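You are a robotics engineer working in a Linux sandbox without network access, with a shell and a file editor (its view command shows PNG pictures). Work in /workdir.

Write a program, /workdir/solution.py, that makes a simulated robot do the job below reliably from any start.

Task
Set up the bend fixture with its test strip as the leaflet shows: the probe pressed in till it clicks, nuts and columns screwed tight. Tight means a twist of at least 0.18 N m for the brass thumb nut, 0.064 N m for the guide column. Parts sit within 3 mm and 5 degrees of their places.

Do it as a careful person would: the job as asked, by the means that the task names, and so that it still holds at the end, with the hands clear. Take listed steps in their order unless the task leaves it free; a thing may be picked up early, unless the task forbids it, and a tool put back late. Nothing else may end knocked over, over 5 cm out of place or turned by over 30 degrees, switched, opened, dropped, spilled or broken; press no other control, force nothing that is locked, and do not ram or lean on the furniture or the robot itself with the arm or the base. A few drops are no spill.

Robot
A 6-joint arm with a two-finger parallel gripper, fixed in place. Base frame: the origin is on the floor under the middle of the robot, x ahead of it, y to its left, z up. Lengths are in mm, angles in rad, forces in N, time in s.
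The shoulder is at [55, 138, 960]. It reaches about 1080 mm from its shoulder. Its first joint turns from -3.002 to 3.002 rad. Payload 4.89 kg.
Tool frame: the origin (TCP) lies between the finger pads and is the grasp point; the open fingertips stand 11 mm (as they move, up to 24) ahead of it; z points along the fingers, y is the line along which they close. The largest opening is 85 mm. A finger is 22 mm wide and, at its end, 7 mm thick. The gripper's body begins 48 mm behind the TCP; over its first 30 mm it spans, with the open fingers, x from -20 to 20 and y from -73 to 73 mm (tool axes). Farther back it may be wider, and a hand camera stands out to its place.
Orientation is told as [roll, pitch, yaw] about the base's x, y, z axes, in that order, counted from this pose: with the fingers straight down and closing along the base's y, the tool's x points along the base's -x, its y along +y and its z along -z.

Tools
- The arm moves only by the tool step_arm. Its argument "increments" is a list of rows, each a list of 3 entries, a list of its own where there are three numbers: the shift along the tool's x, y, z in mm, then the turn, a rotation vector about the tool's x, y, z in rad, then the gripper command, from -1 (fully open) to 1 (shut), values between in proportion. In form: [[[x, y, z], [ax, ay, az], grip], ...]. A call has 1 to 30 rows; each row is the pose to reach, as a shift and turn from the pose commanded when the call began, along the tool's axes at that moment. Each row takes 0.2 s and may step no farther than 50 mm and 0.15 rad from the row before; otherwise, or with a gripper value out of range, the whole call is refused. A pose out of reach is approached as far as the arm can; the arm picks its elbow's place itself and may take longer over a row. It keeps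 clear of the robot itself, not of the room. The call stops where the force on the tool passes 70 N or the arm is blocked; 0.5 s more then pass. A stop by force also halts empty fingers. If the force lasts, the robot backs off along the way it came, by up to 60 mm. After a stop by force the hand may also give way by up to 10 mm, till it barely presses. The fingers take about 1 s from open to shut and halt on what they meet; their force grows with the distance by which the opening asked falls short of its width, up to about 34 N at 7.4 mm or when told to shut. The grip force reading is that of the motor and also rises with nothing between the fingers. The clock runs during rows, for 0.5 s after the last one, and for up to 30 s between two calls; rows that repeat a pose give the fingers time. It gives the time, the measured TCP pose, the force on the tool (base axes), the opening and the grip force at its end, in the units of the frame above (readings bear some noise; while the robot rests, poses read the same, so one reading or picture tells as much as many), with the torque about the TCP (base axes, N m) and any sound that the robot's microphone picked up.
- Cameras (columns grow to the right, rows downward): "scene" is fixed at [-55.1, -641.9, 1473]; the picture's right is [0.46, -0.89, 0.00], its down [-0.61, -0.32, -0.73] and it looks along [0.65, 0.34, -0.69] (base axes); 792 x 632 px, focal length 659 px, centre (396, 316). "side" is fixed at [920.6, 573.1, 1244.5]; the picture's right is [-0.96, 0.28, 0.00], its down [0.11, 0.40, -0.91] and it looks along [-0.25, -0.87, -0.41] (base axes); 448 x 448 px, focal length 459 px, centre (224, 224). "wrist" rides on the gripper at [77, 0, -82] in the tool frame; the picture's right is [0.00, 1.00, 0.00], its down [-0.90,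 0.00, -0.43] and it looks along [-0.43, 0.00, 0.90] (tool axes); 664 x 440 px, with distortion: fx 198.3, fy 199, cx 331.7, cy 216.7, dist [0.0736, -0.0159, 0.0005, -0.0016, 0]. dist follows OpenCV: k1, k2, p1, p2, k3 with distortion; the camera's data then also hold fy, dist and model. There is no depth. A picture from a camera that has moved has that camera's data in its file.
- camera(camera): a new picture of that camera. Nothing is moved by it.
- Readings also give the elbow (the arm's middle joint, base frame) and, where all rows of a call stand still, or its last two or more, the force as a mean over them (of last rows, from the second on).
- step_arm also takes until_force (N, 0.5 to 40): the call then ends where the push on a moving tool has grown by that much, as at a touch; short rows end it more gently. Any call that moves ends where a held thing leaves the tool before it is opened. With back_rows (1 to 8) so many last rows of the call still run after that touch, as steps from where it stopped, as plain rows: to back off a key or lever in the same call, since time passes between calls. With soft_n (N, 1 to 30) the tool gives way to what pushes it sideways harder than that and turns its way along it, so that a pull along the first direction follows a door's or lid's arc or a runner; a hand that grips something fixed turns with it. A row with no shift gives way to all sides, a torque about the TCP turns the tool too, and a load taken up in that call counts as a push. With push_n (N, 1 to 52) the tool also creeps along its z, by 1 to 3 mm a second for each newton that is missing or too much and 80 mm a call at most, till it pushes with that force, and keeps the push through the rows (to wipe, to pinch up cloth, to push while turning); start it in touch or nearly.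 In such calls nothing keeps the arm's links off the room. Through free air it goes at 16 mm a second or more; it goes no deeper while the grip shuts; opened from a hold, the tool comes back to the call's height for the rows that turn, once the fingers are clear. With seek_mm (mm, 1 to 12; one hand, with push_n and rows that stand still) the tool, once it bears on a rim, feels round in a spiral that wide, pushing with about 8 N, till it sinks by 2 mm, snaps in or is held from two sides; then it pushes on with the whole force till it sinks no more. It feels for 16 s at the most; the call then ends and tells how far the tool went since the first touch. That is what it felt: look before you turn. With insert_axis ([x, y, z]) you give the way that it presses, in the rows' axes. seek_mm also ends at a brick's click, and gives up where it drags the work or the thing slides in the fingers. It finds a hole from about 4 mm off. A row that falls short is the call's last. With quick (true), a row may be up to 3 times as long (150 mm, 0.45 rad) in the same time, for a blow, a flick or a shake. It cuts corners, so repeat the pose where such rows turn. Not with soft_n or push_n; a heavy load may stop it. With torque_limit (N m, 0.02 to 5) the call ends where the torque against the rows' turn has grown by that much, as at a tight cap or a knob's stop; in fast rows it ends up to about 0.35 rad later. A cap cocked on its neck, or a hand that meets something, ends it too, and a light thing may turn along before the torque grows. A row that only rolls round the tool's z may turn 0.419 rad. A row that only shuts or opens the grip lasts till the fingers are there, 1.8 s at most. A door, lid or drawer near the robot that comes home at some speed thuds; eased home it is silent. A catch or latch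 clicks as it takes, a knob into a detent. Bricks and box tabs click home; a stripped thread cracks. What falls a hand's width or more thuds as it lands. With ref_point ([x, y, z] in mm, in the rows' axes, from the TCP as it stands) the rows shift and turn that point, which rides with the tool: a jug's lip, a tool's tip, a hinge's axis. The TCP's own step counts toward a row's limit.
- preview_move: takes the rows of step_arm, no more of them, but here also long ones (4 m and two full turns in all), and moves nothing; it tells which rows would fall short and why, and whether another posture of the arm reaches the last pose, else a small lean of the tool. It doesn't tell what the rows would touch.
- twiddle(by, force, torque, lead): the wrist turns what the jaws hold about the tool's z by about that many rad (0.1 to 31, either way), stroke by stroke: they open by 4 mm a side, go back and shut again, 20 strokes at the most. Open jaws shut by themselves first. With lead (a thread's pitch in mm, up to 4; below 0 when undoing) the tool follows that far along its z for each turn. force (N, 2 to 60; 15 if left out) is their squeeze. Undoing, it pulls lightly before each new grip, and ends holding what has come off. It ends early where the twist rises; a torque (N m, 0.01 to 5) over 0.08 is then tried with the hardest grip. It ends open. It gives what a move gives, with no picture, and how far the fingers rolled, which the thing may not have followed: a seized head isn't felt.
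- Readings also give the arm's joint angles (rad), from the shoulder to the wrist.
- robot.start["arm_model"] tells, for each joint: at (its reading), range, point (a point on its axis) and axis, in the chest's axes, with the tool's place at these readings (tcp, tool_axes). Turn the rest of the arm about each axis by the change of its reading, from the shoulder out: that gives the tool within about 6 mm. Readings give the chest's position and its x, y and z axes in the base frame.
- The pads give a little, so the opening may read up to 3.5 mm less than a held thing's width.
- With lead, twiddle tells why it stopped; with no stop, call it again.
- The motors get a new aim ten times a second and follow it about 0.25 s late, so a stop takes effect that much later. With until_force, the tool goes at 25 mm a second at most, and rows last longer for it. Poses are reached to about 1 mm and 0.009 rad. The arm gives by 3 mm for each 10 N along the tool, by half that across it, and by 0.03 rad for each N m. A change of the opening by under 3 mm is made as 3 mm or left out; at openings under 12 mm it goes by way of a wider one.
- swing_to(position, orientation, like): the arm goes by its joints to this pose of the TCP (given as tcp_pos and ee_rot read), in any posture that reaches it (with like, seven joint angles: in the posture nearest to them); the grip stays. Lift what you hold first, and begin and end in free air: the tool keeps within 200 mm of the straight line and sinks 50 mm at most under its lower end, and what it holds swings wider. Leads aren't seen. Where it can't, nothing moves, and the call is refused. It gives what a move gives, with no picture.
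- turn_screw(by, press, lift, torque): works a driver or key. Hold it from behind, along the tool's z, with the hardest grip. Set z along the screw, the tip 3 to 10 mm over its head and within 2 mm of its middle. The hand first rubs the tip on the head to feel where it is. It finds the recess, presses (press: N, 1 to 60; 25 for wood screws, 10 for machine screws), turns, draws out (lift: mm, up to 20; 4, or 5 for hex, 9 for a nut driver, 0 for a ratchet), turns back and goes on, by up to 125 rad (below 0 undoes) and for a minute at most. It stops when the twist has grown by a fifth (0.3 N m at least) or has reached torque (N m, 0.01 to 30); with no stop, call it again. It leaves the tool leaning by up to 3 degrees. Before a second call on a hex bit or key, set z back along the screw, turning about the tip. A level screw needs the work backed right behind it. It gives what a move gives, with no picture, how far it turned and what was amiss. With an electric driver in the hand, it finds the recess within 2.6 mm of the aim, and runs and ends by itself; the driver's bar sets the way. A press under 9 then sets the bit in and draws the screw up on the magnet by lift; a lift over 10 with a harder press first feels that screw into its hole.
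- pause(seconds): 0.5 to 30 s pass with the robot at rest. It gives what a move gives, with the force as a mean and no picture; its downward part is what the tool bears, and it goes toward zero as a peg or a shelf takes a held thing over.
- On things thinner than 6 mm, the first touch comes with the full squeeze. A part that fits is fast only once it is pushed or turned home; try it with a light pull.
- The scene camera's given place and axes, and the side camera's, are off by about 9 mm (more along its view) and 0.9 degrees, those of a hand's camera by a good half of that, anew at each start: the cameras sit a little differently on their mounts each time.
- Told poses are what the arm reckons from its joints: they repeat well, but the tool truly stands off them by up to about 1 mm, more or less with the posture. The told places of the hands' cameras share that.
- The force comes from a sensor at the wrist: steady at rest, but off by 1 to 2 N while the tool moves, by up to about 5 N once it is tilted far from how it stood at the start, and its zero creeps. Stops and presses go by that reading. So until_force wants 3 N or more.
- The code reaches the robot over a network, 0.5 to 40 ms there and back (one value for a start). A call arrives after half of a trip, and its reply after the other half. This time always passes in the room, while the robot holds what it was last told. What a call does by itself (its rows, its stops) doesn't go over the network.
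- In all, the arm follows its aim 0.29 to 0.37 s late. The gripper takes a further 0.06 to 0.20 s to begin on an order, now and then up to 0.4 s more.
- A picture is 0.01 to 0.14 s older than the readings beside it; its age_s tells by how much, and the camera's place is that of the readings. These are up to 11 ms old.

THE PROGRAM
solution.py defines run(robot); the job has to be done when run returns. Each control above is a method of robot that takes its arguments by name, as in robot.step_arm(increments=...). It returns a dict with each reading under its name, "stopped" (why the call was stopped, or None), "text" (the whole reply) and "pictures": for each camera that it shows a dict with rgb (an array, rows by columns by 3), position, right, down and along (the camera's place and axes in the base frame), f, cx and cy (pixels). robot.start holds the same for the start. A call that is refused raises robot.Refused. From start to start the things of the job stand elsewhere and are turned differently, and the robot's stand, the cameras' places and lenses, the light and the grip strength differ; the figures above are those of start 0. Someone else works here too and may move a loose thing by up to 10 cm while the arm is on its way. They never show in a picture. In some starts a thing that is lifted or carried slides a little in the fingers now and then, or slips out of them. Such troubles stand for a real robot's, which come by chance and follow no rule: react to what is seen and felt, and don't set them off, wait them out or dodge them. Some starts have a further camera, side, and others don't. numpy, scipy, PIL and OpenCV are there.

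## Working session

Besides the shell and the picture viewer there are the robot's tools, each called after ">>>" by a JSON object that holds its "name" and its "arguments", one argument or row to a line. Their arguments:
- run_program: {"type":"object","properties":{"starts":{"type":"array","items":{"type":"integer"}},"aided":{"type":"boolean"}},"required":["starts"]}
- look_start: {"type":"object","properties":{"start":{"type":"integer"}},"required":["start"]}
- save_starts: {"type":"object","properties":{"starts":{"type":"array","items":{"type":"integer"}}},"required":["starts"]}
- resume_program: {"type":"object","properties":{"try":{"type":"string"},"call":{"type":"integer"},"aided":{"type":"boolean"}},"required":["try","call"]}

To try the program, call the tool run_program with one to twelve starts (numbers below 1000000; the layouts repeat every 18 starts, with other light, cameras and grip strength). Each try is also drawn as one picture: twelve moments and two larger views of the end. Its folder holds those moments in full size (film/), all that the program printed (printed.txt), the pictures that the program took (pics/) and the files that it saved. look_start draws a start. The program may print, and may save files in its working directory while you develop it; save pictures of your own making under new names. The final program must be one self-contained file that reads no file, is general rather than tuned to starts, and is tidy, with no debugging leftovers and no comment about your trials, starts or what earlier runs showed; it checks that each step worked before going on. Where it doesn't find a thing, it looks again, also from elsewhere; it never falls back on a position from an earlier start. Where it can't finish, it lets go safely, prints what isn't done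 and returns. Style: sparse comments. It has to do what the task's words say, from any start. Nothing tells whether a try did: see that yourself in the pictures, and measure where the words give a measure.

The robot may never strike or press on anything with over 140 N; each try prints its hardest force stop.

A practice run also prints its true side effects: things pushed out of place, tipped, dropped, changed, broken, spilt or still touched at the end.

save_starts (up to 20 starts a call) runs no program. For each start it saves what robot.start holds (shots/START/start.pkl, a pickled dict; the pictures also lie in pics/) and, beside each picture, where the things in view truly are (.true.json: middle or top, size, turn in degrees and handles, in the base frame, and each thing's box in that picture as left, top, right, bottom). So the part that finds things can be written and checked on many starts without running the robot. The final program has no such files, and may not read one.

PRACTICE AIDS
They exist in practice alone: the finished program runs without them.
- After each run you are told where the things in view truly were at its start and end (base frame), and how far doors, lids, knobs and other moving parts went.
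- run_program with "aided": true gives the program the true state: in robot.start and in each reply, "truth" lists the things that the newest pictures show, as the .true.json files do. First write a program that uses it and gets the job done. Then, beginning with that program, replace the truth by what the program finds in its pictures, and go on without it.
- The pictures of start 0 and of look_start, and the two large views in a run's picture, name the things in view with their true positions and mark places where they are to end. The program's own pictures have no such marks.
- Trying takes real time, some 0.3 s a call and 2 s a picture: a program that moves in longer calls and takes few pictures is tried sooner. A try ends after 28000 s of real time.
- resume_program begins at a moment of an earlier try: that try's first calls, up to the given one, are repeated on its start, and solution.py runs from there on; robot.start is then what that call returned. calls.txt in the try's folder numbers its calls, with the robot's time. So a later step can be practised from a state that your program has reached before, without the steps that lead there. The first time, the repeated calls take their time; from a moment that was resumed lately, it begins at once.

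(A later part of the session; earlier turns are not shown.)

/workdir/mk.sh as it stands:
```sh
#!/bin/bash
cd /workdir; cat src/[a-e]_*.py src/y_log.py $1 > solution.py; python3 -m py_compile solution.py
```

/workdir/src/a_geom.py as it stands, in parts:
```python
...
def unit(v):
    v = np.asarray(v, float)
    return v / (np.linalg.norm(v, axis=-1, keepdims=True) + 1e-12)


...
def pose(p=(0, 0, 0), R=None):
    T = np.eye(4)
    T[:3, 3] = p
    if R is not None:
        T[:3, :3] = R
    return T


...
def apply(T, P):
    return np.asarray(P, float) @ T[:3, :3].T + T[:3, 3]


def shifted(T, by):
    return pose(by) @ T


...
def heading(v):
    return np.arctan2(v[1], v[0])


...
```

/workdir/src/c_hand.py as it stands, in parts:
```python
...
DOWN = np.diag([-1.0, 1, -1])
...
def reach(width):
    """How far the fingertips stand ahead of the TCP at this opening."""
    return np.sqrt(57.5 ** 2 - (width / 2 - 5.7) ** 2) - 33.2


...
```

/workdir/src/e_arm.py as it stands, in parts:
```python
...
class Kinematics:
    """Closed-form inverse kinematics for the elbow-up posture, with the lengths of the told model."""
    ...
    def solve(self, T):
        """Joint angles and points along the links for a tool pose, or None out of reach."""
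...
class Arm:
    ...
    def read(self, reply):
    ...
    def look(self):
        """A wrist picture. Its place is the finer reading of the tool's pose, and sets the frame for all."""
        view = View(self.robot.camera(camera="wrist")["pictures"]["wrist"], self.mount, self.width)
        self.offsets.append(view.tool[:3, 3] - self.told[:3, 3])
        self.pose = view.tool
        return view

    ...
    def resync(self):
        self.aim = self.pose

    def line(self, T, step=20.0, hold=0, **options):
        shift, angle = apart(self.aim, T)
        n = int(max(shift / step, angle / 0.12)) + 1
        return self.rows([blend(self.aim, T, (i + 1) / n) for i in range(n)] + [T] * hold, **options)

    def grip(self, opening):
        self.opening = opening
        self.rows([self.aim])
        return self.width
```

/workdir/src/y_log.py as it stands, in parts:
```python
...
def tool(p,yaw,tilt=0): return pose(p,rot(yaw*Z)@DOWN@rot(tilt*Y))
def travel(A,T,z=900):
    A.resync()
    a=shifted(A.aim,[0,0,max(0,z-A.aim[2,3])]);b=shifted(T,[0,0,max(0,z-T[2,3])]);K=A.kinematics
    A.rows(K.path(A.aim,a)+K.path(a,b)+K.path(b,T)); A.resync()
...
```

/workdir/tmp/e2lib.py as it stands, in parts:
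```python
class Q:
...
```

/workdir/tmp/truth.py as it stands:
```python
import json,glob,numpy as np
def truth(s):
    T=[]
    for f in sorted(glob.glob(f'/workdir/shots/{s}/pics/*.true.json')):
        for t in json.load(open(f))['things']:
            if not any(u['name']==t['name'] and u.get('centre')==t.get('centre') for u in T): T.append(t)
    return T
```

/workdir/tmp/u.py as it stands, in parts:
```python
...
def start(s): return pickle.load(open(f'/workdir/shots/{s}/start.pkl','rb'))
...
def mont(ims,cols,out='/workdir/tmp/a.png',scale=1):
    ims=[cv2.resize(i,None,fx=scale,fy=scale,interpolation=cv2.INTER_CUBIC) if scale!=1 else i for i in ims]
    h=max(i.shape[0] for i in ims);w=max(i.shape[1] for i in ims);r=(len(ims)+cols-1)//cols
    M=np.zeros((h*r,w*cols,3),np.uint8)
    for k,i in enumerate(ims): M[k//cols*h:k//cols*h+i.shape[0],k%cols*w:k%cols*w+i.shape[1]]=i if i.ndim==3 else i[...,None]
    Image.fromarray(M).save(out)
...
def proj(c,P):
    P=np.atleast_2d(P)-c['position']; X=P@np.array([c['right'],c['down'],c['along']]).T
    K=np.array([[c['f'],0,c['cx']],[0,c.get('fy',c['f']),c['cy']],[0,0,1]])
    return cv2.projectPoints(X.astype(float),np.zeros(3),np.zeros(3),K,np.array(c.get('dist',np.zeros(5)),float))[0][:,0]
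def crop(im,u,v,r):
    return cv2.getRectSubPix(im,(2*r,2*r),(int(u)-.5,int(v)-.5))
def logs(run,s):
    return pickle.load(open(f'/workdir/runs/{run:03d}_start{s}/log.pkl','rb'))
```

```bash
cd /workdir && cat src/c_hand.py src/d_view.py src/e_arm.py
```

```text
# ---------------------------------------------------------------- the hand

DOWN = np.diag([-1.0, 1, -1])
CAMERA = pose((77, 0, -82), rot(-0.4450 * Y) @ rot(PI / 2 * Z))


def reach(width):
    """How far the fingertips stand ahead of the TCP at this opening."""
    return np.sqrt(57.5 ** 2 - (width / 2 - 5.7) ** 2) - 33.2


@functools.cache
def hand_shape(width):
    hand, half, tip = Shape(3.7), width / 2, reach(width)
    for s in (-1, 1):
        hand.step = 3.7
        hand.box((-11, s * half, tip), (11, s * (half + 7.5), tip - 38))
        hand.box((-8, s * (half + 7.5), tip - 5), (8, s * (half + 14), tip - 38))
        hand.step = 8
        hand.box((-19.5, s * (half + 1), tip - 38), (19.5, s * (half + 18), tip - 52))
        hand.box((-14, s * (half + 10), tip - 44), (14, s * (half + 32), tip - 64))
        hand.box((-20, s * 15, tip - 64), (20, s * (52 + 0.27 * width), -108))
    hand.box((-20, -30, -48), (20, 30, -105))
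    hand.step = 11
    hand.drum(40, -200, -102)
    hand.box((-57, -22, -85), (-33, 22, -125))
    hand.box((35, -8, -98), (70, 8, -130)).box((66, -22, -80), (100, 22, -116))
    hand.points = np.vstack([hand.done().skin[:, :3], hand.corners, hand.edges[:, :3]])
    return hand


# ---------------------------------------------------------------- pictures

class View:
    """A picture with its camera; mount corrects the camera's told place."""

    def __init__(self, picture, mount=None, width=None):
        axes = np.array([picture["right"], picture["down"], picture["along"]], float).T
        self.told = pose(picture["position"], Rotation.from_matrix(axes).as_matrix())
        self.rgb = np.asarray(picture["rgb"], np.float32)
        self.f = np.array([picture["f"], picture.get("fy") or picture["f"]], float)
        self.c = np.array([picture["cx"], picture["cy"]], float) - 0.5
        self.dist = np.zeros(5) if picture.get("dist") is None else np.array(picture["dist"], float)
        self.width = width
        self.mount(np.eye(4) if mount is None else mount)

    def mount(self, correction):
        self.pose = self.told @ correction
        self.eye = self.pose[:3, 3]
        self.tool = self.told @ inv(CAMERA)
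        blocked = np.zeros(self.rgb.shape[:2], np.uint8)
        if self.width is not None:
            corners = apply(self.tool, hand_shape(round(self.width)).corners)
            for box in corners[:88].reshape(-1, 8, 3):
                uv = self.project(box, clip=False)
                cv2.fillConvexPoly(blocked, cv2.convexHull(uv.round().astype(np.int32)), 1)
            blocked = cv2.dilate(blocked, np.ones((3, 3), np.uint8))
        blocked[:3] = blocked[-3:] = blocked[:, :3] = blocked[:, -3:] = 1
        self.free = blocked == 0

    def project(self, P, camera=None, clip=True):
        camera = self.pose if camera is None else camera
        Q = (P - camera[:3, 3]) @ camera[:3, :3]
        depth = np.maximum(Q[..., 2], 1.0)
        x, y = Q[..., 0] / depth, Q[..., 1] / depth
        k1, k2, p1, p2, k3 = self.dist
        r2 = np.minimum(x * x + y * y, 3.9)
        gain = 1 + r2 * (k1 + r2 * (k2 + r2 * k3))
        uv = np.stack([x * gain + 2 * p1 * x * y + p2 * (r2 + 2 * x * x),
                       y * gain + 2 * p2 * x * y + p1 * (r2 + 2 * y * y)], -1) * self.f + self.c
        return np.where((r2 < 3.9)[..., None], uv, -9.0) if clip else uv

    def at(self, image, uv):
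        h, w = self.free.shape
        return image[np.clip(uv[..., 1] + 0.5, 0, h - 1).astype(int), np.clip(uv[..., 0] + 0.5, 0, w - 1).astype(int)]

    def sees(self, P):
        return self.at(self.free, self.project(P))

    def contour(self, shape, T, others=()):
        """The visible edge points of a shape at pose T: own coordinates, pixels and pixel normals."""
        P, tangent = shape.contour(apply(inv(T), self.eye))
        world = apply(T, P)
        uv = self.project(world)
        along = self.project(apply(T, P + 0.1 * tangent)) - uv
        length = np.linalg.norm(along, axis=1) * np.linalg.norm(world - self.eye, axis=1) / self.f[0]
        keep = self.at(self.free, uv) & (length > 0.035) & ~self.covered(world, others)
        return P[keep], uv[keep], unit(along[keep] @ [[0, 1], [-1, 0]])

    def covered(self, P, others):
        hidden = np.zeros(len(P), bool)
        ray = unit(P - self.eye)
        for shape, T in others:
            near = np.linalg.norm(np.cross(ray, apply(T, shape.centre) - self.eye), axis=1) < shape.radius
            if near.any():
                hidden[near] |= shape.hides(apply(inv(T), P[near] - 4 * ray[near]), apply(inv(T), self.eye), 0.3)
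        return hidden

    def edges(self, uv, normal, span):
        """The best edge within span pixels of each point along its normal: offset and strength."""
        s = np.arange(-np.ceil(span) - 1.5, np.ceil(span) + 1.6, 0.5)
        line = uv[:, None] + normal[:, None] * s[:, None]
        side = (normal @ [[0, 1], [-1, 0]])[:, None]
        taps = [(line + k * side).astype(np.float32) for k in (-0.8, 0, 0.8)]
        light = (sum(cv2.remap(self.rgb, q, None, cv2.INTER_CUBIC) for q in taps).clip(1) / 765) ** 2.2
        step = (light[:, 2:] - light[:, :-2]) * 116 / (light.mean(1, keepdims=True) + 0.004) ** 0.545
        G = np.sqrt((step ** 2).mean(2))
        a, b, c = G[:, :-2], G[:, 1:-1], G[:, 2:]
        offset = s[2:-2] + 0.25 * (a - c) / np.minimum(a - 2 * b + c, -1e-6)
        strength = b ** 2 / (b ** 2 + 7.0 ** 2)
        merit = ((b >= a) & (b >= c)) * strength * b ** 0.3 * np.exp(-(s[2:-2] / span) ** 2)
        pick = np.arange(len(uv)), merit.argmax(1)
        found = merit[pick] > 0
        return offset[pick] * found, strength[pick] * found


def fit(shape, T, views, spans=(4, 3, 2, 1.5, 1), slack=(20, 20, 20, 0.5, 0.5, 0.5), others=(), axes=np.eye(3)):
    """Moves a shape till its edges lie on those in the views. Slack tells how far it may shift and turn."""
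    moved, firm = np.zeros(6), np.diag(1 / np.square(slack))
    for span in spans:
        middle = apply(T, shape.centre)
        J, gaps, weights = [np.zeros((0, 6))], [[]], [[]]
        for view in views:
            P, uv, normal = view.contour(shape, T, others)
            if len(P) > 3:
                world = apply(T, P)
                pull = np.stack([((view.project(world + 0.1 * e) - uv) * normal).sum(1) * 10 for e in (X, Y, Z)], 1)
                pull[abs(pull).max(1) > 20] = 0
                J.append(np.c_[pull @ axes, np.cross(world - middle, pull) @ axes])
                offset, strength = view.edges(uv, normal, span)
                gaps.append(offset)
                weights.append(strength)
        J, gaps, weights = np.vstack(J), np.concatenate(gaps), np.concatenate(weights)
        step = np.zeros(6)
        for scale in (0.8, 0.5, 0.35, 0.35):
            w = 2 * weights / (1 + ((gaps - J @ step) / (scale * span)) ** 2) ** 2 / span
            step = np.linalg.solve((J.T * w) @ J + firm, (J.T * w) @ gaps - firm @ moved)
        moved += step
        T = shifted(turned(T, axes @ step[3:], middle), axes @ step[:3])
    return T


def edge_support(shape, T, views, others=()):
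    """The share of a shape's visible edges that the views bear out."""
    marks = [np.zeros(4)]
    for view in views:
        _, uv, normal = view.contour(shape, T, others)
        if len(uv):
            offset, strength = view.edges(uv, normal, 1.5)
            marks.append(strength * np.exp(-(offset / 0.9) ** 2))
    return np.concatenate(marks).mean()


def calibrate(views, bed, mount, spans):
    """Finds the wrist camera's true mount and the bed's pose together, from views of the bed."""
    firm = np.diag(1 / np.square([8, 8, 12, 0.02, 0.02, 0.02, 50, 50, 50, 1]))
    for span in spans:
        J, gaps, weights = [], [], []
        for view in views:
            view.mount(mount)
            P, uv, normal = view.contour(SHAPES["bed"], bed)
            top = abs(P[:, 2] - BED_TOP) < 0.1
            top &= (abs(P[:, 0]) < 10) | (abs(P[:, 0]) > 120) | (abs(P[:, 1]) > 60)
            world, uv, normal = apply(bed, P[top]), uv[top], normal[top]
            pull = np.stack([((view.project(world + 0.1 * e) - uv) * normal).sum(1) * 10 for e in (X, Y, Z)], 1)
            pull[abs(pull).max(1) > 20] = 0
            R = view.pose[:3, :3]
            J.append(np.c_[-pull @ R, -np.cross(world - view.eye, pull) @ R,
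                           pull, np.cross(world - bed[:3, 3], pull)[:, 2]])
            offset, strength = view.edges(uv, normal, span)
            gaps.append(offset)
            weights.append(strength)
        J, gaps, weights = np.vstack(J), np.concatenate(gaps), np.concatenate(weights)
        moved, step = np.r_[mount[:3, 3], rotvec(mount), np.zeros(4)], np.zeros(10)
        for scale in (1, 0.6, 0.4, 0.3):
            w = weights / (1 + ((gaps - J @ step) / (scale * span)) ** 2)
            step = np.linalg.solve((J.T * w) @ J + firm, (J.T * w) @ gaps - firm @ moved)
        mount = mount @ pose(step[:3], rot(step[3:6]))
        bed = shifted(bed @ turn(step[9] * Z), step[6:9])
    for view in views:
        view.mount(mount)
    return mount, bed


# ---------------------------------------------------------------- the arm

class Kinematics:
    """Closed-form inverse kinematics for the elbow-up posture, with the lengths of the told model."""

    def __init__(self, start):
        model = start["arm_model"]
        chest = pose(start["chest position"], np.array(start["chest axes"]).T)
        P, across = apply(chest, model["point"]), chest[:3, :3] @ model["axis"][1]
        flat = P - np.outer((P - P[0]) @ across, across)
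        self.base, self.offset = P[0], (P[6] - P[0]) @ across
        self.upper, self.fore, self.wrist = (np.linalg.norm(flat[j] - flat[i]) for i, j in ((1, 3), (3, 4), (4, 6)))
        self.hand = np.linalg.norm(apply(chest, model["tcp"]) - P[6])
        self.limits = np.delete(np.array(model["range"]), 2, 0)

    def solve(self, T):
        """Joint angles and points along the links for a tool pose, or None out of reach."""
        z = T[:3, 2]
        flange = T[:3, 3] - self.hand * z
        out = np.hypot(*(flange - self.base)[:2])
        if out < self.offset + 60:
            return None
        q1 = heading(flange - self.base) - np.arcsin(self.offset / out)
        u, n = np.array([np.cos(q1), np.sin(q1), 0]), np.array([-np.sin(q1), np.cos(q1), 0])
        lean = np.arctan2(-z @ u, -z[2])
        w = np.cos(lean) * u - np.sin(lean) * Z
        wrist = flange - self.wrist * w - self.offset * n
        a, b = (wrist - self.base) @ u, (wrist - self.base)[2]
        bend = (a * a + b * b - self.upper ** 2 - self.fore ** 2) / (2 * self.upper * self.fore)
        if abs(bend) > 1:
            return None
        q3 = np.arccos(bend)
        q2 = np.arctan2(a, b) - np.arctan2(self.fore * np.sin(q3), self.upper + self.fore * bend)
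        q = np.array([q1, q2, q3, q2 + q3 - lean, np.arccos(np.clip(z @ n, -1, 1)),
                      np.arctan2(w @ T[:3, 1], -w @ T[:3, 0])])
        elbow = self.base + self.upper * (np.sin(q2) * u + np.cos(q2) * Z)
        links = [flange, flange - 0.5 * self.wrist * w]
        links += [wrist + k * n for k in (0, 70, 140)] + [wrist + k * (elbow - wrist) for k in (0.15, 0.3, 0.5, 0.75)]
        return q, np.array(links)

    def within(self, q, margin=0.06):
        return bool(np.all(q > self.limits[:, 0] + margin) and np.all(q < self.limits[:, 1] - margin))

    def path(self, A, B):
        """Poses on a straight line from A to B, rolling the way that the last joint allows."""
        ends = self.solve(A), self.solve(B)
        tip = swing(A[:3, 2], B[:3, 2])
        roll = rotvec((rot(tip) @ A[:3, :3]).T @ B[:3, :3])[2]

        def between(t, by):
            return pose(A[:3, 3] + t * (B - A)[:3, 3], rot(t * tip) @ A[:3, :3] @ rot(t * by * Z))

        if ends[0] and ends[1]:
            steps = [self.solve(between(t, roll)) for t in np.linspace(0, 1, 7)]
            last = np.unwrap([s[0][5] for s in steps if s])
            roll += 2 * PI * np.round((ends[1][0][5] - last[-1]) / (2 * PI))
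        n = int(max(apart(A, B)[0] / 22, np.hypot(np.linalg.norm(tip), roll) / 0.13)) + 1
        return [between((i + 1) / n, roll) for i in range(n)]


class Arm:
    def __init__(self, robot):
        self.robot = robot
        self.kinematics = Kinematics(robot.start)
        self.mount = np.eye(4)
        self.offsets = []
        self.sounds = ""
        self.read(robot.start)
        self.aim = self.pose
        self.opening = min(85.0, self.width)

    def read(self, reply):
        self.reply = reply
        self.told = pose(reply["tcp_pos"], Rotation.from_euler("xyz", reply["ee_rot"]).as_matrix() @ DOWN)
        self.pose = shifted(self.told, np.mean(self.offsets, 0)) if self.offsets else self.told
        self.width = reply["grip_width"]
        self.force = np.array(reply.get("mean force", reply["force"]), float)
        self.sounds += str(reply.get("sound", ""))
        return reply

    def look(self):
        """A wrist picture. Its place is the finer reading of the tool's pose, and sets the frame for all."""
        view = View(self.robot.camera(camera="wrist")["pictures"]["wrist"], self.mount, self.width)
        self.offsets.append(view.tool[:3, 3] - self.told[:3, 3])
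        self.pose = view.tool
        return view

    def rows(self, poses, **options):
        """Runs through the poses, one a row. True if nothing stopped it."""
        grip = float(np.clip(1 - self.opening / 42.5, -1, 1))
        for i in range(0, len(poses), 30):
            steps = [inv(self.aim) @ T for T in poses[i:i + 30]]
            reply = self.read(self.robot.step_arm(
                increments=[[T[:3, 3].tolist(), rotvec(T).tolist(), grip] for T in steps], **options))
            self.aim = self.aim @ steps[-1]
            if reply["stopped"] or "push_n" in options:
                self.resync()
                return not reply["stopped"]
        return True

    def resync(self):
        self.aim = self.pose

    def line(self, T, step=20.0, hold=0, **options):
        shift, angle = apart(self.aim, T)
        n = int(max(shift / step, angle / 0.12)) + 1
        return self.rows([blend(self.aim, T, (i + 1) / n) for i in range(n)] + [T] * hold, **options)

    def grip(self, opening):
        self.opening = opening
        self.rows([self.aim])
        return self.width
```

```bash
cd /workdir && cat src/y_log.py tmp/e2lib.py tmp/e2.py tmp/dev.py tmp/u.py
```

```text
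import pickle, time
np.set_printoptions(suppress=True, linewidth=200, precision=2)
KIND={'bend fixture bed':'bed','support block':'block','thick washer':'washer','support roller':'roller','stop pin':'pin','bronze bush':'bush','brass test strip':'strip','loading head':'head','load pad':'pad','deflection probe':'probe','brass thumb nut':'nut','guide column':'column'}
class Rec:
    def __init__(s,r): s.r=r; s.start=r.start; s.Refused=r.Refused; s.log=[]; s.last=r.start; s.tag=''; s.n=0; s.verbose=False
    def __getattr__(s,name):
        def f(**kw):
            out=getattr(s.r,name)(**kw); s.n+=1
            if name=='camera':
                c=dict(out['pictures'][kw['camera']]); c.update(tag=s.tag,n=s.n,cam=kw['camera'],read={k:v for k,v in s.last.items() if k!='pictures'},truth=out.get('truth')); s.log.append(c); s.truth=out.get('truth')
            elif name!='preview_move':
                s.last=out
                o={k:v for k,v in kw.items() if k!='increments'}
                extra=[l for l in out['text'].split('\n') if l.split(':')[0] not in('t','tcp_pos','ee_rot','force','mean force','wrist_torque','grip_width','gripper_force','joint angles','elbow','chest position','chest axes') and not l.startswith('joints allow')]
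                if o or extra or s.verbose: print(f"  #{s.n} t{out['t']} {name} {o} p{out['tcp_pos']} r{out['ee_rot']} F{out.get('mean force',out['force'])} M{out['wrist_torque']} w{out['grip_width']} g{out['gripper_force']}",' | '.join(extra))
            return out
        return f
    def save(s): pickle.dump(s.log,open('log.pkl','wb'))
def tpose(t):
    k=KIND[t['name']];S=SHAPES[k];R=rot(np.radians(t['yaw'])*Z)
    if k=='roller': R=R@rot(PI/2*X)
    elif t['tilt']>170: R=R@rot(PI*X)
    return pose(t['centre'],R)@pose(-S.centre)
def tool(p,yaw,tilt=0): return pose(p,rot(yaw*Z)@DOWN@rot(tilt*Y))
def travel(A,T,z=900):
    A.resync()
    a=shifted(A.aim,[0,0,max(0,z-A.aim[2,3])]);b=shifted(T,[0,0,max(0,z-T[2,3])]);K=A.kinematics
    A.rows(K.path(A.aim,a)+K.path(a,b)+K.path(b,T)); A.resync()
def exact(A,T,n=2):
    for i in range(n):
        A.resync(); A.line(shifted(T,[0,0,2*(n-1-i)]))
    A.resync()
def run(robot):
    r=Rec(robot)
    try: main(r)
    finally: r.save()
class Q:
    def __init__(s,r):
        s.r=r; s.A=A=Arm(r); A.mount=pose([1.68,-.62,-2.84],rot(np.radians([.085,-.04,-.532]))); s.bed=pose([589.55,-244.53,740.7],rot(np.radians(-134.83)*Z))
        A.look(); A.resync()
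    def true(s,k,near):
        s.r.camera(camera='scene')
        return min([shifted(tpose(t),[-.5,-.5,.7]) for t in s.r.truth if KIND[t['name']]==k],key=lambda T:np.linalg.norm(T[:2,3]-near))
    def pick(s,k,T,grasp,w,slack=(20,20,20,.01,.01,.5)):
        A=s.A;S=SHAPES[k];s.r.tag=k;print('PICK',k,s.r.n)
        G=grasp(T);A.opening=w+14;up=shifted(G,[0,0,45])
        travel(A,shifted(up@pose((-70,0,0)),[0,0,30])); v1=A.look(); travel(A,up,0); v2=A.look()
        T=fit(S,T,[v1,v2],slack=slack); print(k,T[:3,3],T[:3,2],edge_support(S,T,[v1,v2]))
        return s.take(k,T,grasp(T))
    def take(s,k,T,G):
        A=s.A;exact(A,G);A.grip(0);H=inv(A.pose)@T;H[1,3]=(inv(G)@T)[1,3];print('width',A.width);A.line(shifted(G,[0,0,40]),8);v=A.look()
        F=inv(v.tool)@fit(SHAPES[k],v.tool@H,[v],slack=(1,1,.3,.01,.01,.01));print('inhand',F[:3,3]-H[:3,3]);return H
    def over(s,G,h):
        A=s.A;travel(A,shifted(G,[0,0,h+12]),max(900,G[2,3]+h+20));A.look();exact(A,shifted(G,[0,0,h+1.5]));print('goal',G[:3,3]-np.mean(A.offsets,0),'err',(A.pose-G)[:2,3])
    def down(s,G,f=5,more=3):
        A=s.A;A.line(shifted(A.aim,[0,0,G[2,3]-more-A.aim[2,3]]),1.5,until_force=f);d=A.pose[2,3]-G[2,3];print('above goal',round(d,1));return d
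    def seat(s,G):
        if s.down(G)>2.5:
            s.A.rows([s.A.aim]*3,push_n=8,seek_mm=3);s.down(G)
    def leave(s,w,h=40):
        A=s.A;A.look();A.grip(w+8);A.line(shifted(A.aim,[0,0,h]));A.look()
class Q:
    def __init__(s,r):
        s.r=r; s.A=A=Arm(r); A.mount=pose([1.68,-.62,-2.84],rot(np.radians([.085,-.04,-.532]))); s.bed=pose([589.55,-244.53,740.7],rot(np.radians(-134.83)*Z))
        A.look(); A.resync()
    def true(s,k,near):
        s.r.camera(camera='scene')
        return min([shifted(tpose(t),[-.5,-.5,.7]) for t in s.r.truth if KIND[t['name']]==k],key=lambda T:np.linalg.norm(T[:2,3]-near))
    def pick(s,k,T,grasp,w,slack=(20,20,20,.01,.01,.5)):
        A=s.A;S=SHAPES[k];s.r.tag=k;print('PICK',k,s.r.n)
        G=grasp(T);A.opening=w+14;up=shifted(G,[0,0,45])
        travel(A,shifted(up@pose((-70,0,0)),[0,0,30])); v1=A.look(); travel(A,up,0); v2=A.look()
        T=fit(S,T,[v1,v2],slack=slack); print(k,T[:3,3],T[:3,2],edge_support(S,T,[v1,v2]))
        return s.take(k,T,grasp(T))
    def take(s,k,T,G):
        A=s.A;exact(A,G);A.grip(0);H=inv(A.pose)@T;H[1,3]=(inv(G)@T)[1,3];print('width',A.width);A.line(shifted(G,[0,0,40]),8);v=A.look()
        F=inv(v.tool)@fit(SHAPES[k],v.tool@H,[v],slack=(1,1,.3,.01,.01,.01));print('inhand',F[:3,3]-H[:3,3]);return H
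    def over(s,G,h):
        A=s.A;travel(A,shifted(G,[0,0,h+12]),max(900,G[2,3]+h+20));A.look();exact(A,shifted(G,[0,0,h+1.5]));print('goal',G[:3,3]-np.mean(A.offsets,0),'err',(A.pose-G)[:2,3])
    def down(s,G,f=5,more=3):
        A=s.A;A.line(shifted(A.aim,[0,0,G[2,3]-more-A.aim[2,3]]),1.5,until_force=f);d=A.pose[2,3]-G[2,3];print('above goal',round(d,1));return d
    def seat(s,G):
        if s.down(G)>2.5:
            s.A.rows([s.A.aim]*3,push_n=8,seek_mm=3);s.down(G)
    def leave(s,w,h=40):
        A=s.A;A.look();A.grip(w+8);A.line(shifted(A.aim,[0,0,h]));A.look()
def main(r):
    q=Q(r);A=q.A;bed=q.bed;by=heading(bed[:3,0])
    A.opening=20;G=tool(apply(bed,[25,-40,20+reach(20)]),-.8);travel(A,shifted(G,[0,0,6]));q.down(G,3);A.look();print((A.pose-G)[2,3]);A.line(shifted(G,[0,0,30]))
    S=SHAPES['probe'];c=np.array([917.5,19.5,750.7])
    travel(A,tool(c+[0,0,90],0.8+PI/2));v1=A.look();travel(A,tool(c+[0,0,90],-.8));v2=A.look()
    T=max([fit(S,pose(c,rot(a*Z)@rot(PI/2*Y))@pose(-S.centre),[v1,v2]) for a in np.arange(0,6.28,.4)],key=lambda T:edge_support(S,T,[v1,v2]))
    print(T); a=heading(T[:3,2]); ya=a if abs(wrap(a+.8))<1.6 else wrap(a+PI)
    A.opening=32;H=q.take('probe',T,tool(apply(T,[0,0,21])+[0,0,reach(20)-3],ya))
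    T=bed@pose((120,-130,10),rot(PI/2*Y))@pose((0,0,-21)); G=tool(apply(T,[0,0,21])+[0,0,reach(20)-3],wrap(heading(T[:3,2])+ya-a))
    q.over(G,3);q.down(G);q.leave(24);v1=A.look()
    T=fit(S,T,[v1],slack=(9,9,.1,.1,.1,.1)); a=heading(T[:3,2]); print(apply(inv(bed)@T,[0,0,21]))
    G=tool(apply(T,[0,0,21]),a,np.radians(38))
    print(G[:3,2]@T[:3,2],G[:3,0])
    G=G@pose((0,0,-reach(20)+3)); travel(A,shifted(G,[0,0,30]),820);H=q.take('probe',T,G)
    G=max([bed@pose((0,0,10),rot(a*Z))@inv(H) for a in np.arange(0,6.28,.1)],key=lambda G:G[:3,2]@bed[:3,1]); print(A.kinematics.solve(G)[0])
    q.over(G,10);q.down(G,8);r.camera(camera='scene');A.look();A.grip(30);A.line(A.aim@pose((0,0,-35)));A.look()
    G=tool(apply(bed,[0,0,20+4+reach(20)]),-.8);A.opening=34;travel(A,shifted(G,[0,0,50]),0);A.look()
import sys,os,glob,time; sys.path.insert(0,'/workdir/tmp')
from u import *
from truth import truth
for f in sorted(glob.glob('/workdir/src/[a-w]_*.py')): exec(compile(open(f).read(),f,'exec'))
np.set_printoptions(suppress=True,linewidth=200,precision=2)
KIND={'bend fixture bed':'bed','support block':'block','thick washer':'washer','support roller':'roller','stop pin':'pin','bronze bush':'bush','brass test strip':'strip','loading head':'head','load pad':'pad','deflection probe':'probe','brass thumb nut':'nut','guide column':'column'}
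def cal(s):
    m=np.load(f'/workdir/tmp/cal{s}.npy'); return pose(m[:3],rot(m[3:6])),pose(m[10:13]-[0,0,20],rot(m[15]*Z))
def mkview(c,mount):
    v=View(c,mount,c['read']['grip_width']) if c.get('cam','wrist')=='wrist' else View(c); v.tag=c['tag']; return v
def sviews(s,tags=('sur',)):
    return [mkview(c,cal(s)[0]) for c in logs(4 if s<3 else 5 if s<15 else 6,s) if c['tag'] in tags]
def tpose(t):
    k=KIND[t['name']];S=SHAPES[k];R=rot(np.radians(t['yaw'])*Z)
    if k=='roller': R=R@rot(PI/2*X)
    elif t['tilt']>170: R=R@rot(PI*X)
    return pose(t['centre'],R)@pose(-S.centre)
def over(v,items,centre,r,size=300,others=()):
    u=v.project(np.array([centre,centre+v.pose[:3,0]*r],float)); rp=max(8,int(abs(u[1,0]-u[0,0]))); k=size/(2*rp); o=u[0]-rp
    im=cv2.warpAffine(v.rgb,np.array([[k,0,-o[0]*k],[0,k,-o[1]*k]]),(size,size),flags=cv2.INTER_CUBIC).clip(0,255).astype(np.uint8)
    for S,T in items:
        for q in (v.contour(S,T,others)[1]-o)*k: cv2.circle(im,(int(round(q[0]*4)),int(round(q[1]*4))),4,(255,0,255),-1,cv2.LINE_AA,2)
    return im
def whole(v,items,k=1.5):
    im=v.rgb.copy(); im[~v.free]=im[~v.free]*.8+[40,0,0]; im=cv2.resize(im.clip(0,255).astype(np.uint8),None,fx=k,fy=k,interpolation=cv2.INTER_CUBIC)
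    for S,T in items:
        for q in (v.contour(S,T)[1]+.5)*k-.5: cv2.circle(im,(int(round(q[0]*4)),int(round(q[1]*4))),2,(255,0,255),-1,cv2.LINE_AA,2)
    return im
import pickle,numpy as np,json,cv2
from PIL import Image
def start(s): return pickle.load(open(f'/workdir/shots/{s}/start.pkl','rb'))
def ray(c,u,v):
    if c.get('dist') is not None:
        K=np.array([[c['f'],0,c['cx']],[0,c['fy'],c['cy']],[0,0,1]])
        x,y=cv2.undistortPointsIter(np.array([[[u,v]]],float),K,np.array(c['dist'],float),None,None,(3,50,1e-9))[0,0]
    else: x,y=(u-c['cx'])/c['f'],(v-c['cy'])/c['f']
    d=x*np.array(c['right'])+y*np.array(c['down'])+np.array(c['along'])
    return np.array(c['position'],float),d/np.linalg.norm(d)
def onz(c,u,v,z):
    o,d=ray(c,u,v); return o+d*(z-o[2])/d[2]
def tri(rs):
    A=sum(np.eye(3)-np.outer(d,d) for o,d in rs); b=sum((np.eye(3)-np.outer(d,d))@o for o,d in rs)
    return np.linalg.solve(A,b)
def mont(ims,cols,out='/workdir/tmp/a.png',scale=1):
    ims=[cv2.resize(i,None,fx=scale,fy=scale,interpolation=cv2.INTER_CUBIC) if scale!=1 else i for i in ims]
    h=max(i.shape[0] for i in ims);w=max(i.shape[1] for i in ims);r=(len(ims)+cols-1)//cols
    M=np.zeros((h*r,w*cols,3),np.uint8)
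    for k,i in enumerate(ims): M[k//cols*h:k//cols*h+i.shape[0],k%cols*w:k%cols*w+i.shape[1]]=i if i.ndim==3 else i[...,None]
    Image.fromarray(M).save(out)
def log(run):
    import glob
    return pickle.load(open(glob.glob(f'/workdir/runs/{run:03d}_*/**/log.pkl',recursive=True)[0],'rb'))
def proj(c,P):
    P=np.atleast_2d(P)-c['position']; X=P@np.array([c['right'],c['down'],c['along']]).T
    K=np.array([[c['f'],0,c['cx']],[0,c.get('fy',c['f']),c['cy']],[0,0,1]])
    return cv2.projectPoints(X.astype(float),np.zeros(3),np.zeros(3),K,np.array(c.get('dist',np.zeros(5)),float))[0][:,0]
def crop(im,u,v,r):
    return cv2.getRectSubPix(im,(2*r,2*r),(int(u)-.5,int(v)-.5))
def logs(run,s):
    return pickle.load(open(f'/workdir/runs/{run:03d}_start{s}/log.pkl','rb'))
```

```bash
cd /workdir && cat runs/008_start6/printed.txt | tail -30; ls runs/008_start6 runs/008_start6/pics; cat > tmp/t4.py <<'E'
from dev import *
s=start(6); m=s['arm_model']
for k in m: print(k,np.array(m[k]))
print(s['joint angles'],s['tcp_pos'],s['chest position'])
K=Kinematics(s); print(K.__dict__)
E
cd tmp && python3 t4.py
```

```text
  #3 t7.3 step_arm {'until_force': 3} p[544.1, -233.8, 783.9] r[0.0, 0.0, -0.797] F[0.1, -0.1, 0.4] M[0.04, 0.01, 0.0] w20.1 g0.1 stopped in row 7: the force on the tool changed by as much as was asked; the commanded pose now lies on the row's line, as far along as the tool got
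above goal -0.6
-0.8087536643064368
[[ -0.01  -0.91  -0.42 926.54]
 [  0.01  -0.42   0.91  -0.69]
 [ -1.     0.     0.01 750.12]
 [  0.     0.     0.     1.  ]]
width 19.5
inhand [-0.49 -0.12  0.07]
goal [ 413.5  -237.17  771.63] err [ 0.1  -0.03]
  #22 t42.1 step_arm {'until_force': 5} p[413.6, -237.3, 771.5] r[0.0, -0.003, 0.789] F[0.2, 0.2, 1.8] M[-0.04, 0.0, 0.0] w19.5 g44.4 stopped in row 6: the force on the tool changed by as much as was asked; the commanded pose now lies on the row's line, as far along as the tool got
above goal -0.1
[ 120.56 -129.91   10.05]
-0.5746943820681492 [0.55 0.57 0.62]
width 19.5
inhand [-0.02 -0.15 -0.  ]
[-0.64  1.13  2.08  4.16  1.67  0.07]
goal [ 577.66 -231.77  784.18] err [ 0.54 -0.03]
  #38 t66.1 step_arm {'until_force': 8} p[577.2, -231.5, 792.0] r[0.005, -0.948, -0.756] F[-2.3, -0.6, -2.6] M[-0.22, -0.4, 0.12] w19.5 g43.8 stopped in row 7: the force on the tool changed by as much as was asked; the commanded pose now lies on the row's line, as far along as the tool got
above goal 7.8
runs/008_start6:
calls.txt
film
film.png
log.pkl
pics
printed.txt
solution.py

runs/008_start6/pics:
000_scene.json
000_scene.png
000_side.json
000_side.png
000_wrist.json
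000_wrist.png
001_wrist.json
001_wrist.png
005_wrist.json
005_wrist.png
010_wrist.json
010_wrist.png
014_wrist.json
014_wrist.png
020_wrist.json
020_wrist.png
024_wrist.json
024_wrist.png
029_wrist.json
029_wrist.png
032_wrist.json
032_wrist.png
033_wrist.json
033_wrist.png
041_wrist.json
041_wrist.png
044_wrist.json
044_wrist.png
048_scene.json
048_scene.png
049_wrist.json
049_wrist.png
052_wrist.json
052_wrist.png
055_wrist.json
055_wrist.png
at [-0.36 -0.05  0.    1.79  1.74  1.57 -0.36]
range [[-2.97  2.97]
 [-1.66  1.95]
 [ 0.    0.  ]
 [ 0.03  2.86]
 [-1.15  4.76]
 [-2.97  2.97]
 [-3.05  3.05]]
point [[  60.     0.     0. ]
 [ 109.1  129.     0. ]
 [ 109.1  129.     0. ]
 [  44.3   13.5  424.6]
 [ 405.1 -123.9  356.6]
 [ 450.3   -5.2  356.6]
 [ 543.7  -40.7  256.6]]
axis [[ 0.    0.    1.  ]
 [ 0.36  0.93  0.  ]
 [ 0.    0.    0.  ]
 [ 0.36  0.93  0.  ]
 [-0.36 -0.93  0.  ]
 [-0.93  0.36  0.  ]
 [-0.    0.   -1.  ]]
slides [False False False False False False False]
tcp [543.7 -40.7 114.5]
tool_axes [[-1.  0.  0.]
 [ 0.  1.  0.]
 [-0.  0. -1.]]
[-0.363, -0.045, 0.0, 1.791, 1.745, 1.571, -0.363] [543.9, -40.8, 1074.4] [-0.1, -0.0, 960.0]
{'base': array([ 59.9,   0. , 960. ]), 'offset': np.float64(134.01387000000003), 'upper': np.float64(425.046563396544), 'fore': np.float64(392.0196347083237), 'wrist': np.float64(141.37988166369075), 'hand': np.float64(142.0999999999999), 'limits': array([[-2.97,  2.97],
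       [-1.66,  1.95],
       [ 0.03,  2.86],
       [-1.15,  4.76],
       [-2.97,  2.97],
       [-3.05,  3.05]])}
```

View /workdir/start0/pics/000_scene.png

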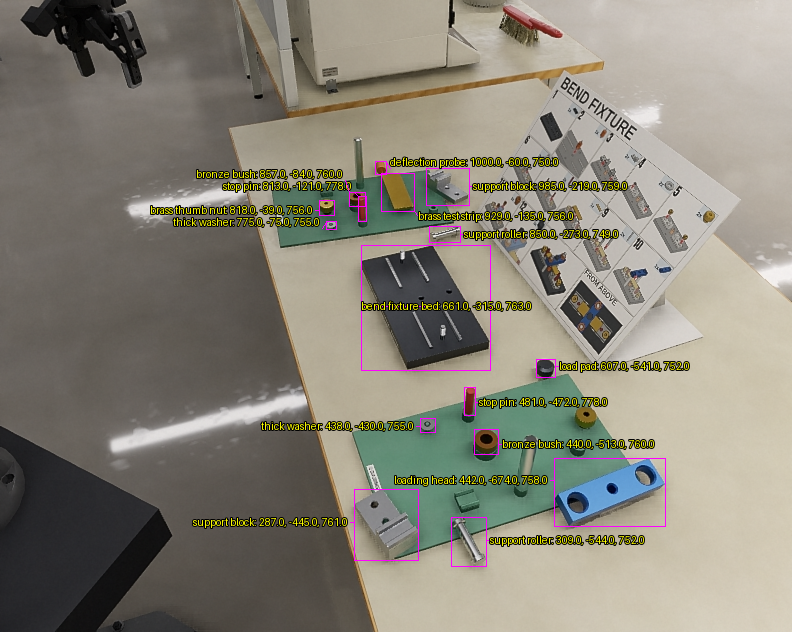

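```bash
cd /workdir && python3 - <<'E'
import re
s=open('src/e_arm.py').read()
old=s[s.index('        P, across = apply(chest'):s.index('        self.limits')]
new='''        P, axes = apply(chest, model["point"]), unit(model["axis"]) @ chest[:3, :3].T
        P[6] = P[5] + (P[6] - P[5]) @ axes[5] * axes[5]
        flat = P - np.outer((P - P[0]) @ axes[1], axes[1])
        self.base, self.offset = P[0], (P[6] - P[0]) @ axes[1]
        self.upper, self.fore, self.wrist = (np.linalg.norm(flat[j] - flat[i]) for i, j in ((1, 3), (3, 4), (4, 6)))
        self.hand = np.linalg.norm(apply(chest, model["tcp"]) - P[6])
'''
open('src/e_arm.py','w').write(s.replace(old,new))
E
cat > tmp/t4.py <<'E'
from dev import *
s=start(6)
K=Kinematics(s); print(K.__dict__)
L=logs(8,6)
for c in L:
    r=c['read']; T=pose(r['tcp_pos'],Rotation.from_euler('xyz',r['ee_rot']).as_matrix()@DOWN)
    print(c['n'],c['cam'],K.solve(T)[0],r['joint angles'])
ims=[]
for c in L[-5:]:
    if c['cam']=='scene':
        u=proj(c,[590,-245,780])[0]; ims.append(cv2.resize(crop(c['rgb'],u[0],u[1],55),(440,440),interpolation=cv2.INTER_CUBIC))
    else: ims.append(cv2.resize(crop(c['rgb'],332,270,110),(440,440),interpolation=cv2.INTER_CUBIC))
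mont(ims,3)
E
cd tmp && python3 t4.py
```

```text
{'base': array([ 59.9,   0. , 960. ]), 'offset': np.float64(133.96981344458544), 'upper': np.float64(425.04656339654156), 'fore': np.float64(392.0196347083236), 'wrist': np.float64(99.96133549380839), 'hand': np.float64(242.08001703487994), 'limits': array([[-2.97,  2.97],
       [-1.66,  1.95],
       [ 0.03,  2.86],
       [-1.15,  4.76],
       [-2.97,  2.97],
       [-3.05,  3.05]])}
1 wrist [-0.36 -0.05  1.79  1.75  1.57 -0.36] [-0.363, -0.045, 0.0, 1.791, 1.745, 1.571, -0.363]
4 wrist [-0.7   0.46  2.05  2.51  1.57  0.1 ] [-0.702, 0.457, 0.0, 2.047, 2.505, 1.571, 0.098]
8 wrist [-0.13  1.05  0.75  1.8   1.57 -2.5 ] [-0.134, 1.049, 0.0, 0.75, 1.798, 1.573, -2.496]
11 wrist [-0.13  1.04  0.77  1.81  1.57  0.67] [-0.133, 1.042, 0.0, 0.766, 1.808, 1.573, 0.665]
16 wrist [-0.13  1.06  0.8   1.87  1.57  1.  ] [-0.134, 1.065, 0.0, 0.801, 1.869, 1.567, 0.998]
19 wrist [-0.91  0.26  2.36  2.62  1.58 -1.7 ] [-0.908, 0.262, 0.0, 2.358, 2.616, 1.576, -1.696]
23 wrist [-0.91  0.31  2.37  2.68  1.57 -1.7 ] [-0.913, 0.309, 0.0, 2.37, 2.681, 1.567, -1.702]
26 wrist [-0.91  0.2   2.35  2.54  1.57 -1.7 ] [-0.913, 0.195, 0.0, 2.346, 2.539, 1.567, -1.702]
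27 wrist [-0.91  0.2   2.35  2.54  1.57 -1.7 ] [-0.913, 0.195, 0.0, 2.346, 2.539, 1.567, -1.702]
33 wrist [-1.29  0.27  2.33  2.22  1.01  0.94] [-1.293, 0.267, 0.0, 2.334, 2.224, 1.005, 0.937]
35 wrist [-0.6   0.8   2.34  4.08  1.7   0.09] [-0.602, 0.798, 0.0, 2.342, 4.086, 1.703, 0.086]
39 scene [-0.61  0.84  2.34  4.12  1.68  0.09] [-0.611, 0.838, 0.0, 2.335, 4.115, 1.684, 0.086]
40 wrist [-0.61  0.84  2.34  4.12  1.68  0.09] [-0.611, 0.838, 0.0, 2.335, 4.115, 1.684, 0.086]
43 wrist [-0.6   0.77  2.42  4.13  1.7   0.09] [-0.597, 0.773, 0.0, 2.419, 4.135, 1.696, 0.093]
45 wrist [-0.66  0.44  1.88  2.31  1.58  0.14] [-0.66, 0.436, 0.0, 1.876, 2.309, 1.576, 0.141]
```

View /workdir/tmp/a.png

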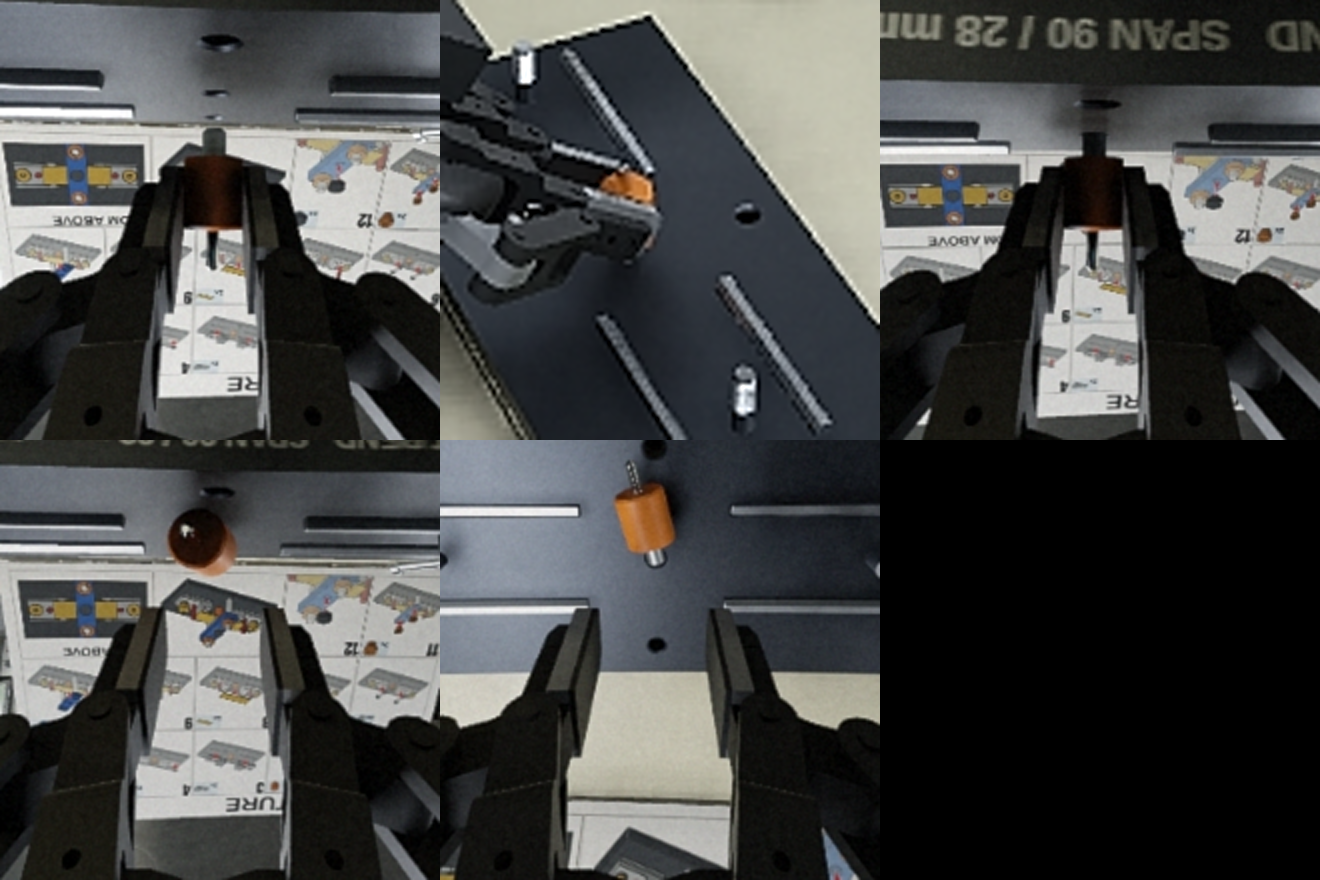

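```bash
cd /workdir && python3 - <<'E'
s=open('src/e_arm.py').read()
s=s.replace('''            if reply["stopped"] or "push_n" in options:
                self.resync()
                return not reply["stopped"]
''','''            stopped = reply["stopped"] or "out of reach" in reply["text"]
            if stopped or "push_n" in options:
                self.resync()
                return not stopped
''')
open('src/e_arm.py','w').write(s)
E
cat tmp/e2lib.py > tmp/e3.py; cat >> tmp/e3.py <<'E'
def main(r):
    q=Q(r);A=q.A;bed=q.bed;by=heading(bed[:3,0]);A.opening=0;r.verbose=True
    for i in range(12):
        A.line(shifted(A.aim,[0,0,-1.5]),hold=2)
        if 'click' in A.reply['text'] or A.force[2]>35: break
    print(A.reply.keys())
    r.verbose=False
    A.look();A.grip(30);A.line(A.aim@pose((0,0,-35)));A.look()
    G=tool(apply(bed,[0,0,20+4+reach(20)]),-.8);A.opening=34;travel(A,shifted(G,[0,0,50]),0);A.look()
E
./mk.sh tmp/e3.py; sed -n 36,42p runs/008_start6/calls.txt | cut -c1-150
```

```text
36 63.4 s step_arm
37 64.3 s step_arm
38 66.1 s step_arm
39 66.1 s camera
40 66.2 s camera
41 67.5 s step_arm
42 68.5 s step_arm
```

>>> {"name": "resume_program", "arguments": {
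  "try": "008_start6",
  "call": 38,
  "aided": true
}}

```text
start 6: the program ran to its end; ended at 87 s after 19 calls; force stops 0; side effects: none; picture: runs/009_start6/film.png
truly, at the start (base frame, mm): bend fixture bed middle [590.0, -244.0, 763.0], turned -135.0 degrees; support block middle [838.0, 159.0, 755.0], turned 177.0 degrees; thick washer middle [706.0, -21.0, 755.0], turned -135.0 degrees; support roller middle [799.0, -221.0, 749.0], turned 3.0 degrees; stop pin middle [748.0, -64.0, 778.0], turned -135.0 degrees; bronze bush middle [789.0, -23.0, 760.0], turned -135.0 degrees; support block middle [486.0, -108.0, 755.0], turned -120.0 degrees; thick washer middle [368.0, -359.0, 755.0], turned -135.0 degrees; support roller middle [298.0, -542.0, 749.0], turned 49.0 degrees; stop pin middle [410.0, -402.0, 778.0], turned -135.0 degrees; bronze bush middle [369.0, -443.0, 760.0], turned -135.0 degrees; brass test strip middle [865.0, -66.0, 756.0], turned -135.0 degrees; loading head middle [421.0, -588.0, 761.0], turned 100.0 degrees; load pad middle [548.0, -438.0, 752.0], turned -119.0 degrees; deflection probe middle [918.0, 20.0, 750.0], turned -65.0 degrees; brass thumb nut middle [745.0, 18.0, 756.0], turned -135.0 degrees
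truly, at the end (base frame, mm): bend fixture bed middle [590.0, -244.0, 763.0], turned -135.0 degrees; support block middle [838.0, 159.0, 755.0], turned 177.0 degrees; thick washer middle [706.0, -21.0, 755.0], turned -135.0 degrees; support roller middle [799.0, -221.0, 749.0], turned 3.0 degrees; stop pin middle [748.0, -64.0, 778.0], turned -135.0 degrees; bronze bush middle [789.0, -23.0, 760.0], turned -135.0 degrees; support block middle [486.0, -108.0, 755.0], turned -120.0 degrees; thick washer middle [368.0, -359.0, 755.0], turned -135.0 degrees; support roller middle [298.0, -542.0, 749.0], turned 49.0 degrees; stop pin middle [410.0, -402.0, 778.0], turned -135.0 degrees; bronze bush middle [369.0, -443.0, 760.0], turned -135.0 degrees; brass test strip middle [865.0, -66.0, 756.0], turned -135.0 degrees; loading head middle [421.0, -588.0, 761.0], turned 100.0 degrees; load pad middle [548.0, -438.0, 752.0], turned -119.0 degrees; deflection probe middle [590.0, -243.0, 772.0], turned 137.0 degrees; brass thumb nut middle [745.0, 18.0, 756.0], turned -135.0 degrees
  #2 t67.5 step_arm {} p[577.4, -231.5, 792.3] r[0.007, -0.951, -0.756] F[-2.36, 1.03, -0.84] M[-0.14, -0.43, 0.19] w19.5 g43.9 
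  #3 t68.8 step_arm {} p[577.3, -231.4, 792.2] r[0.009, -0.956, -0.758] F[-2.62, 1.58, 3.19] M[-0.18, -0.55, 0.25] w19.5 g44.0 
  #4 t70.0 step_arm {} p[577.1, -231.4, 792.0] r[0.009, -0.958, -0.757] F[-2.91, 1.53, 5.74] M[-0.23, -0.59, 0.25] w19.5 g43.9 
  #5 t71.3 step_arm {} p[577.1, -231.2, 791.9] r[0.0, -0.962, -0.754] F[-5.46, 0.74, 9.91] M[-0.3, -0.55, 0.19] w19.5 g43.6 
  #6 t72.6 step_arm {} p[576.4, -230.8, 791.3] r[0.002, -0.964, -0.754] F[-4.12, 1.32, 12.22] M[-0.33, -0.56, 0.14] w19.5 g43.5 
  #7 t73.9 step_arm {} p[576.3, -230.7, 791.2] r[0.0, -0.967, -0.754] F[-5.45, 1.04, 15.36] M[-0.38, -0.6, 0.15] w19.5 g44.1 
  #8 t75.2 step_arm {} p[576.4, -230.8, 788.4] r[-0.002, -0.962, -0.752] F[-5.52, 0.74, 13.06] M[-0.29, -0.48, 0.16] w19.5 g44.0 
  #9 t76.5 step_arm {} p[576.4, -230.7, 788.2] r[-0.002, -0.965, -0.752] F[-5.97, 1.06, 15.56] M[-0.31, -0.52, 0.2] w19.5 g43.9 
  #10 t77.7 step_arm {} p[576.3, -230.7, 787.9] r[-0.002, -0.969, -0.752] F[-6.0, 0.95, 17.15] M[-0.38, -0.55, 0.16] w19.5 g44.2 
  #11 t79.0 step_arm {} p[576.4, -230.8, 787.2] r[-0.002, -0.97, -0.754] F[-5.79, 0.73, 20.05] M[-0.39, -0.6, 0.2] w19.5 g43.8 
  #12 t80.3 step_arm {} p[576.7, -230.9, 783.7] r[-0.002, -0.965, -0.752] F[-5.05, 1.12, 16.94] M[-0.32, -0.46, 0.13] w19.5 g43.7 heard: snap
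  #13 t81.6 step_arm {} p[576.7, -230.9, 783.6] r[-0.002, -0.967, -0.752] F[-5.0, 0.67, 18.79] M[-0.37, -0.54, 0.15] w19.5 g43.7 
dict_keys(['stopped', 'text', 't', 'tcp_pos', 'ee_rot', 'force', 'mean force', 'wrist_torque', 'grip_width', 'gripper_force', 'joint angles', 'elbow', "joints allow a turn about the tool's z of", 'chest position', 'chest axes', 'truth', 'pictures'])
```

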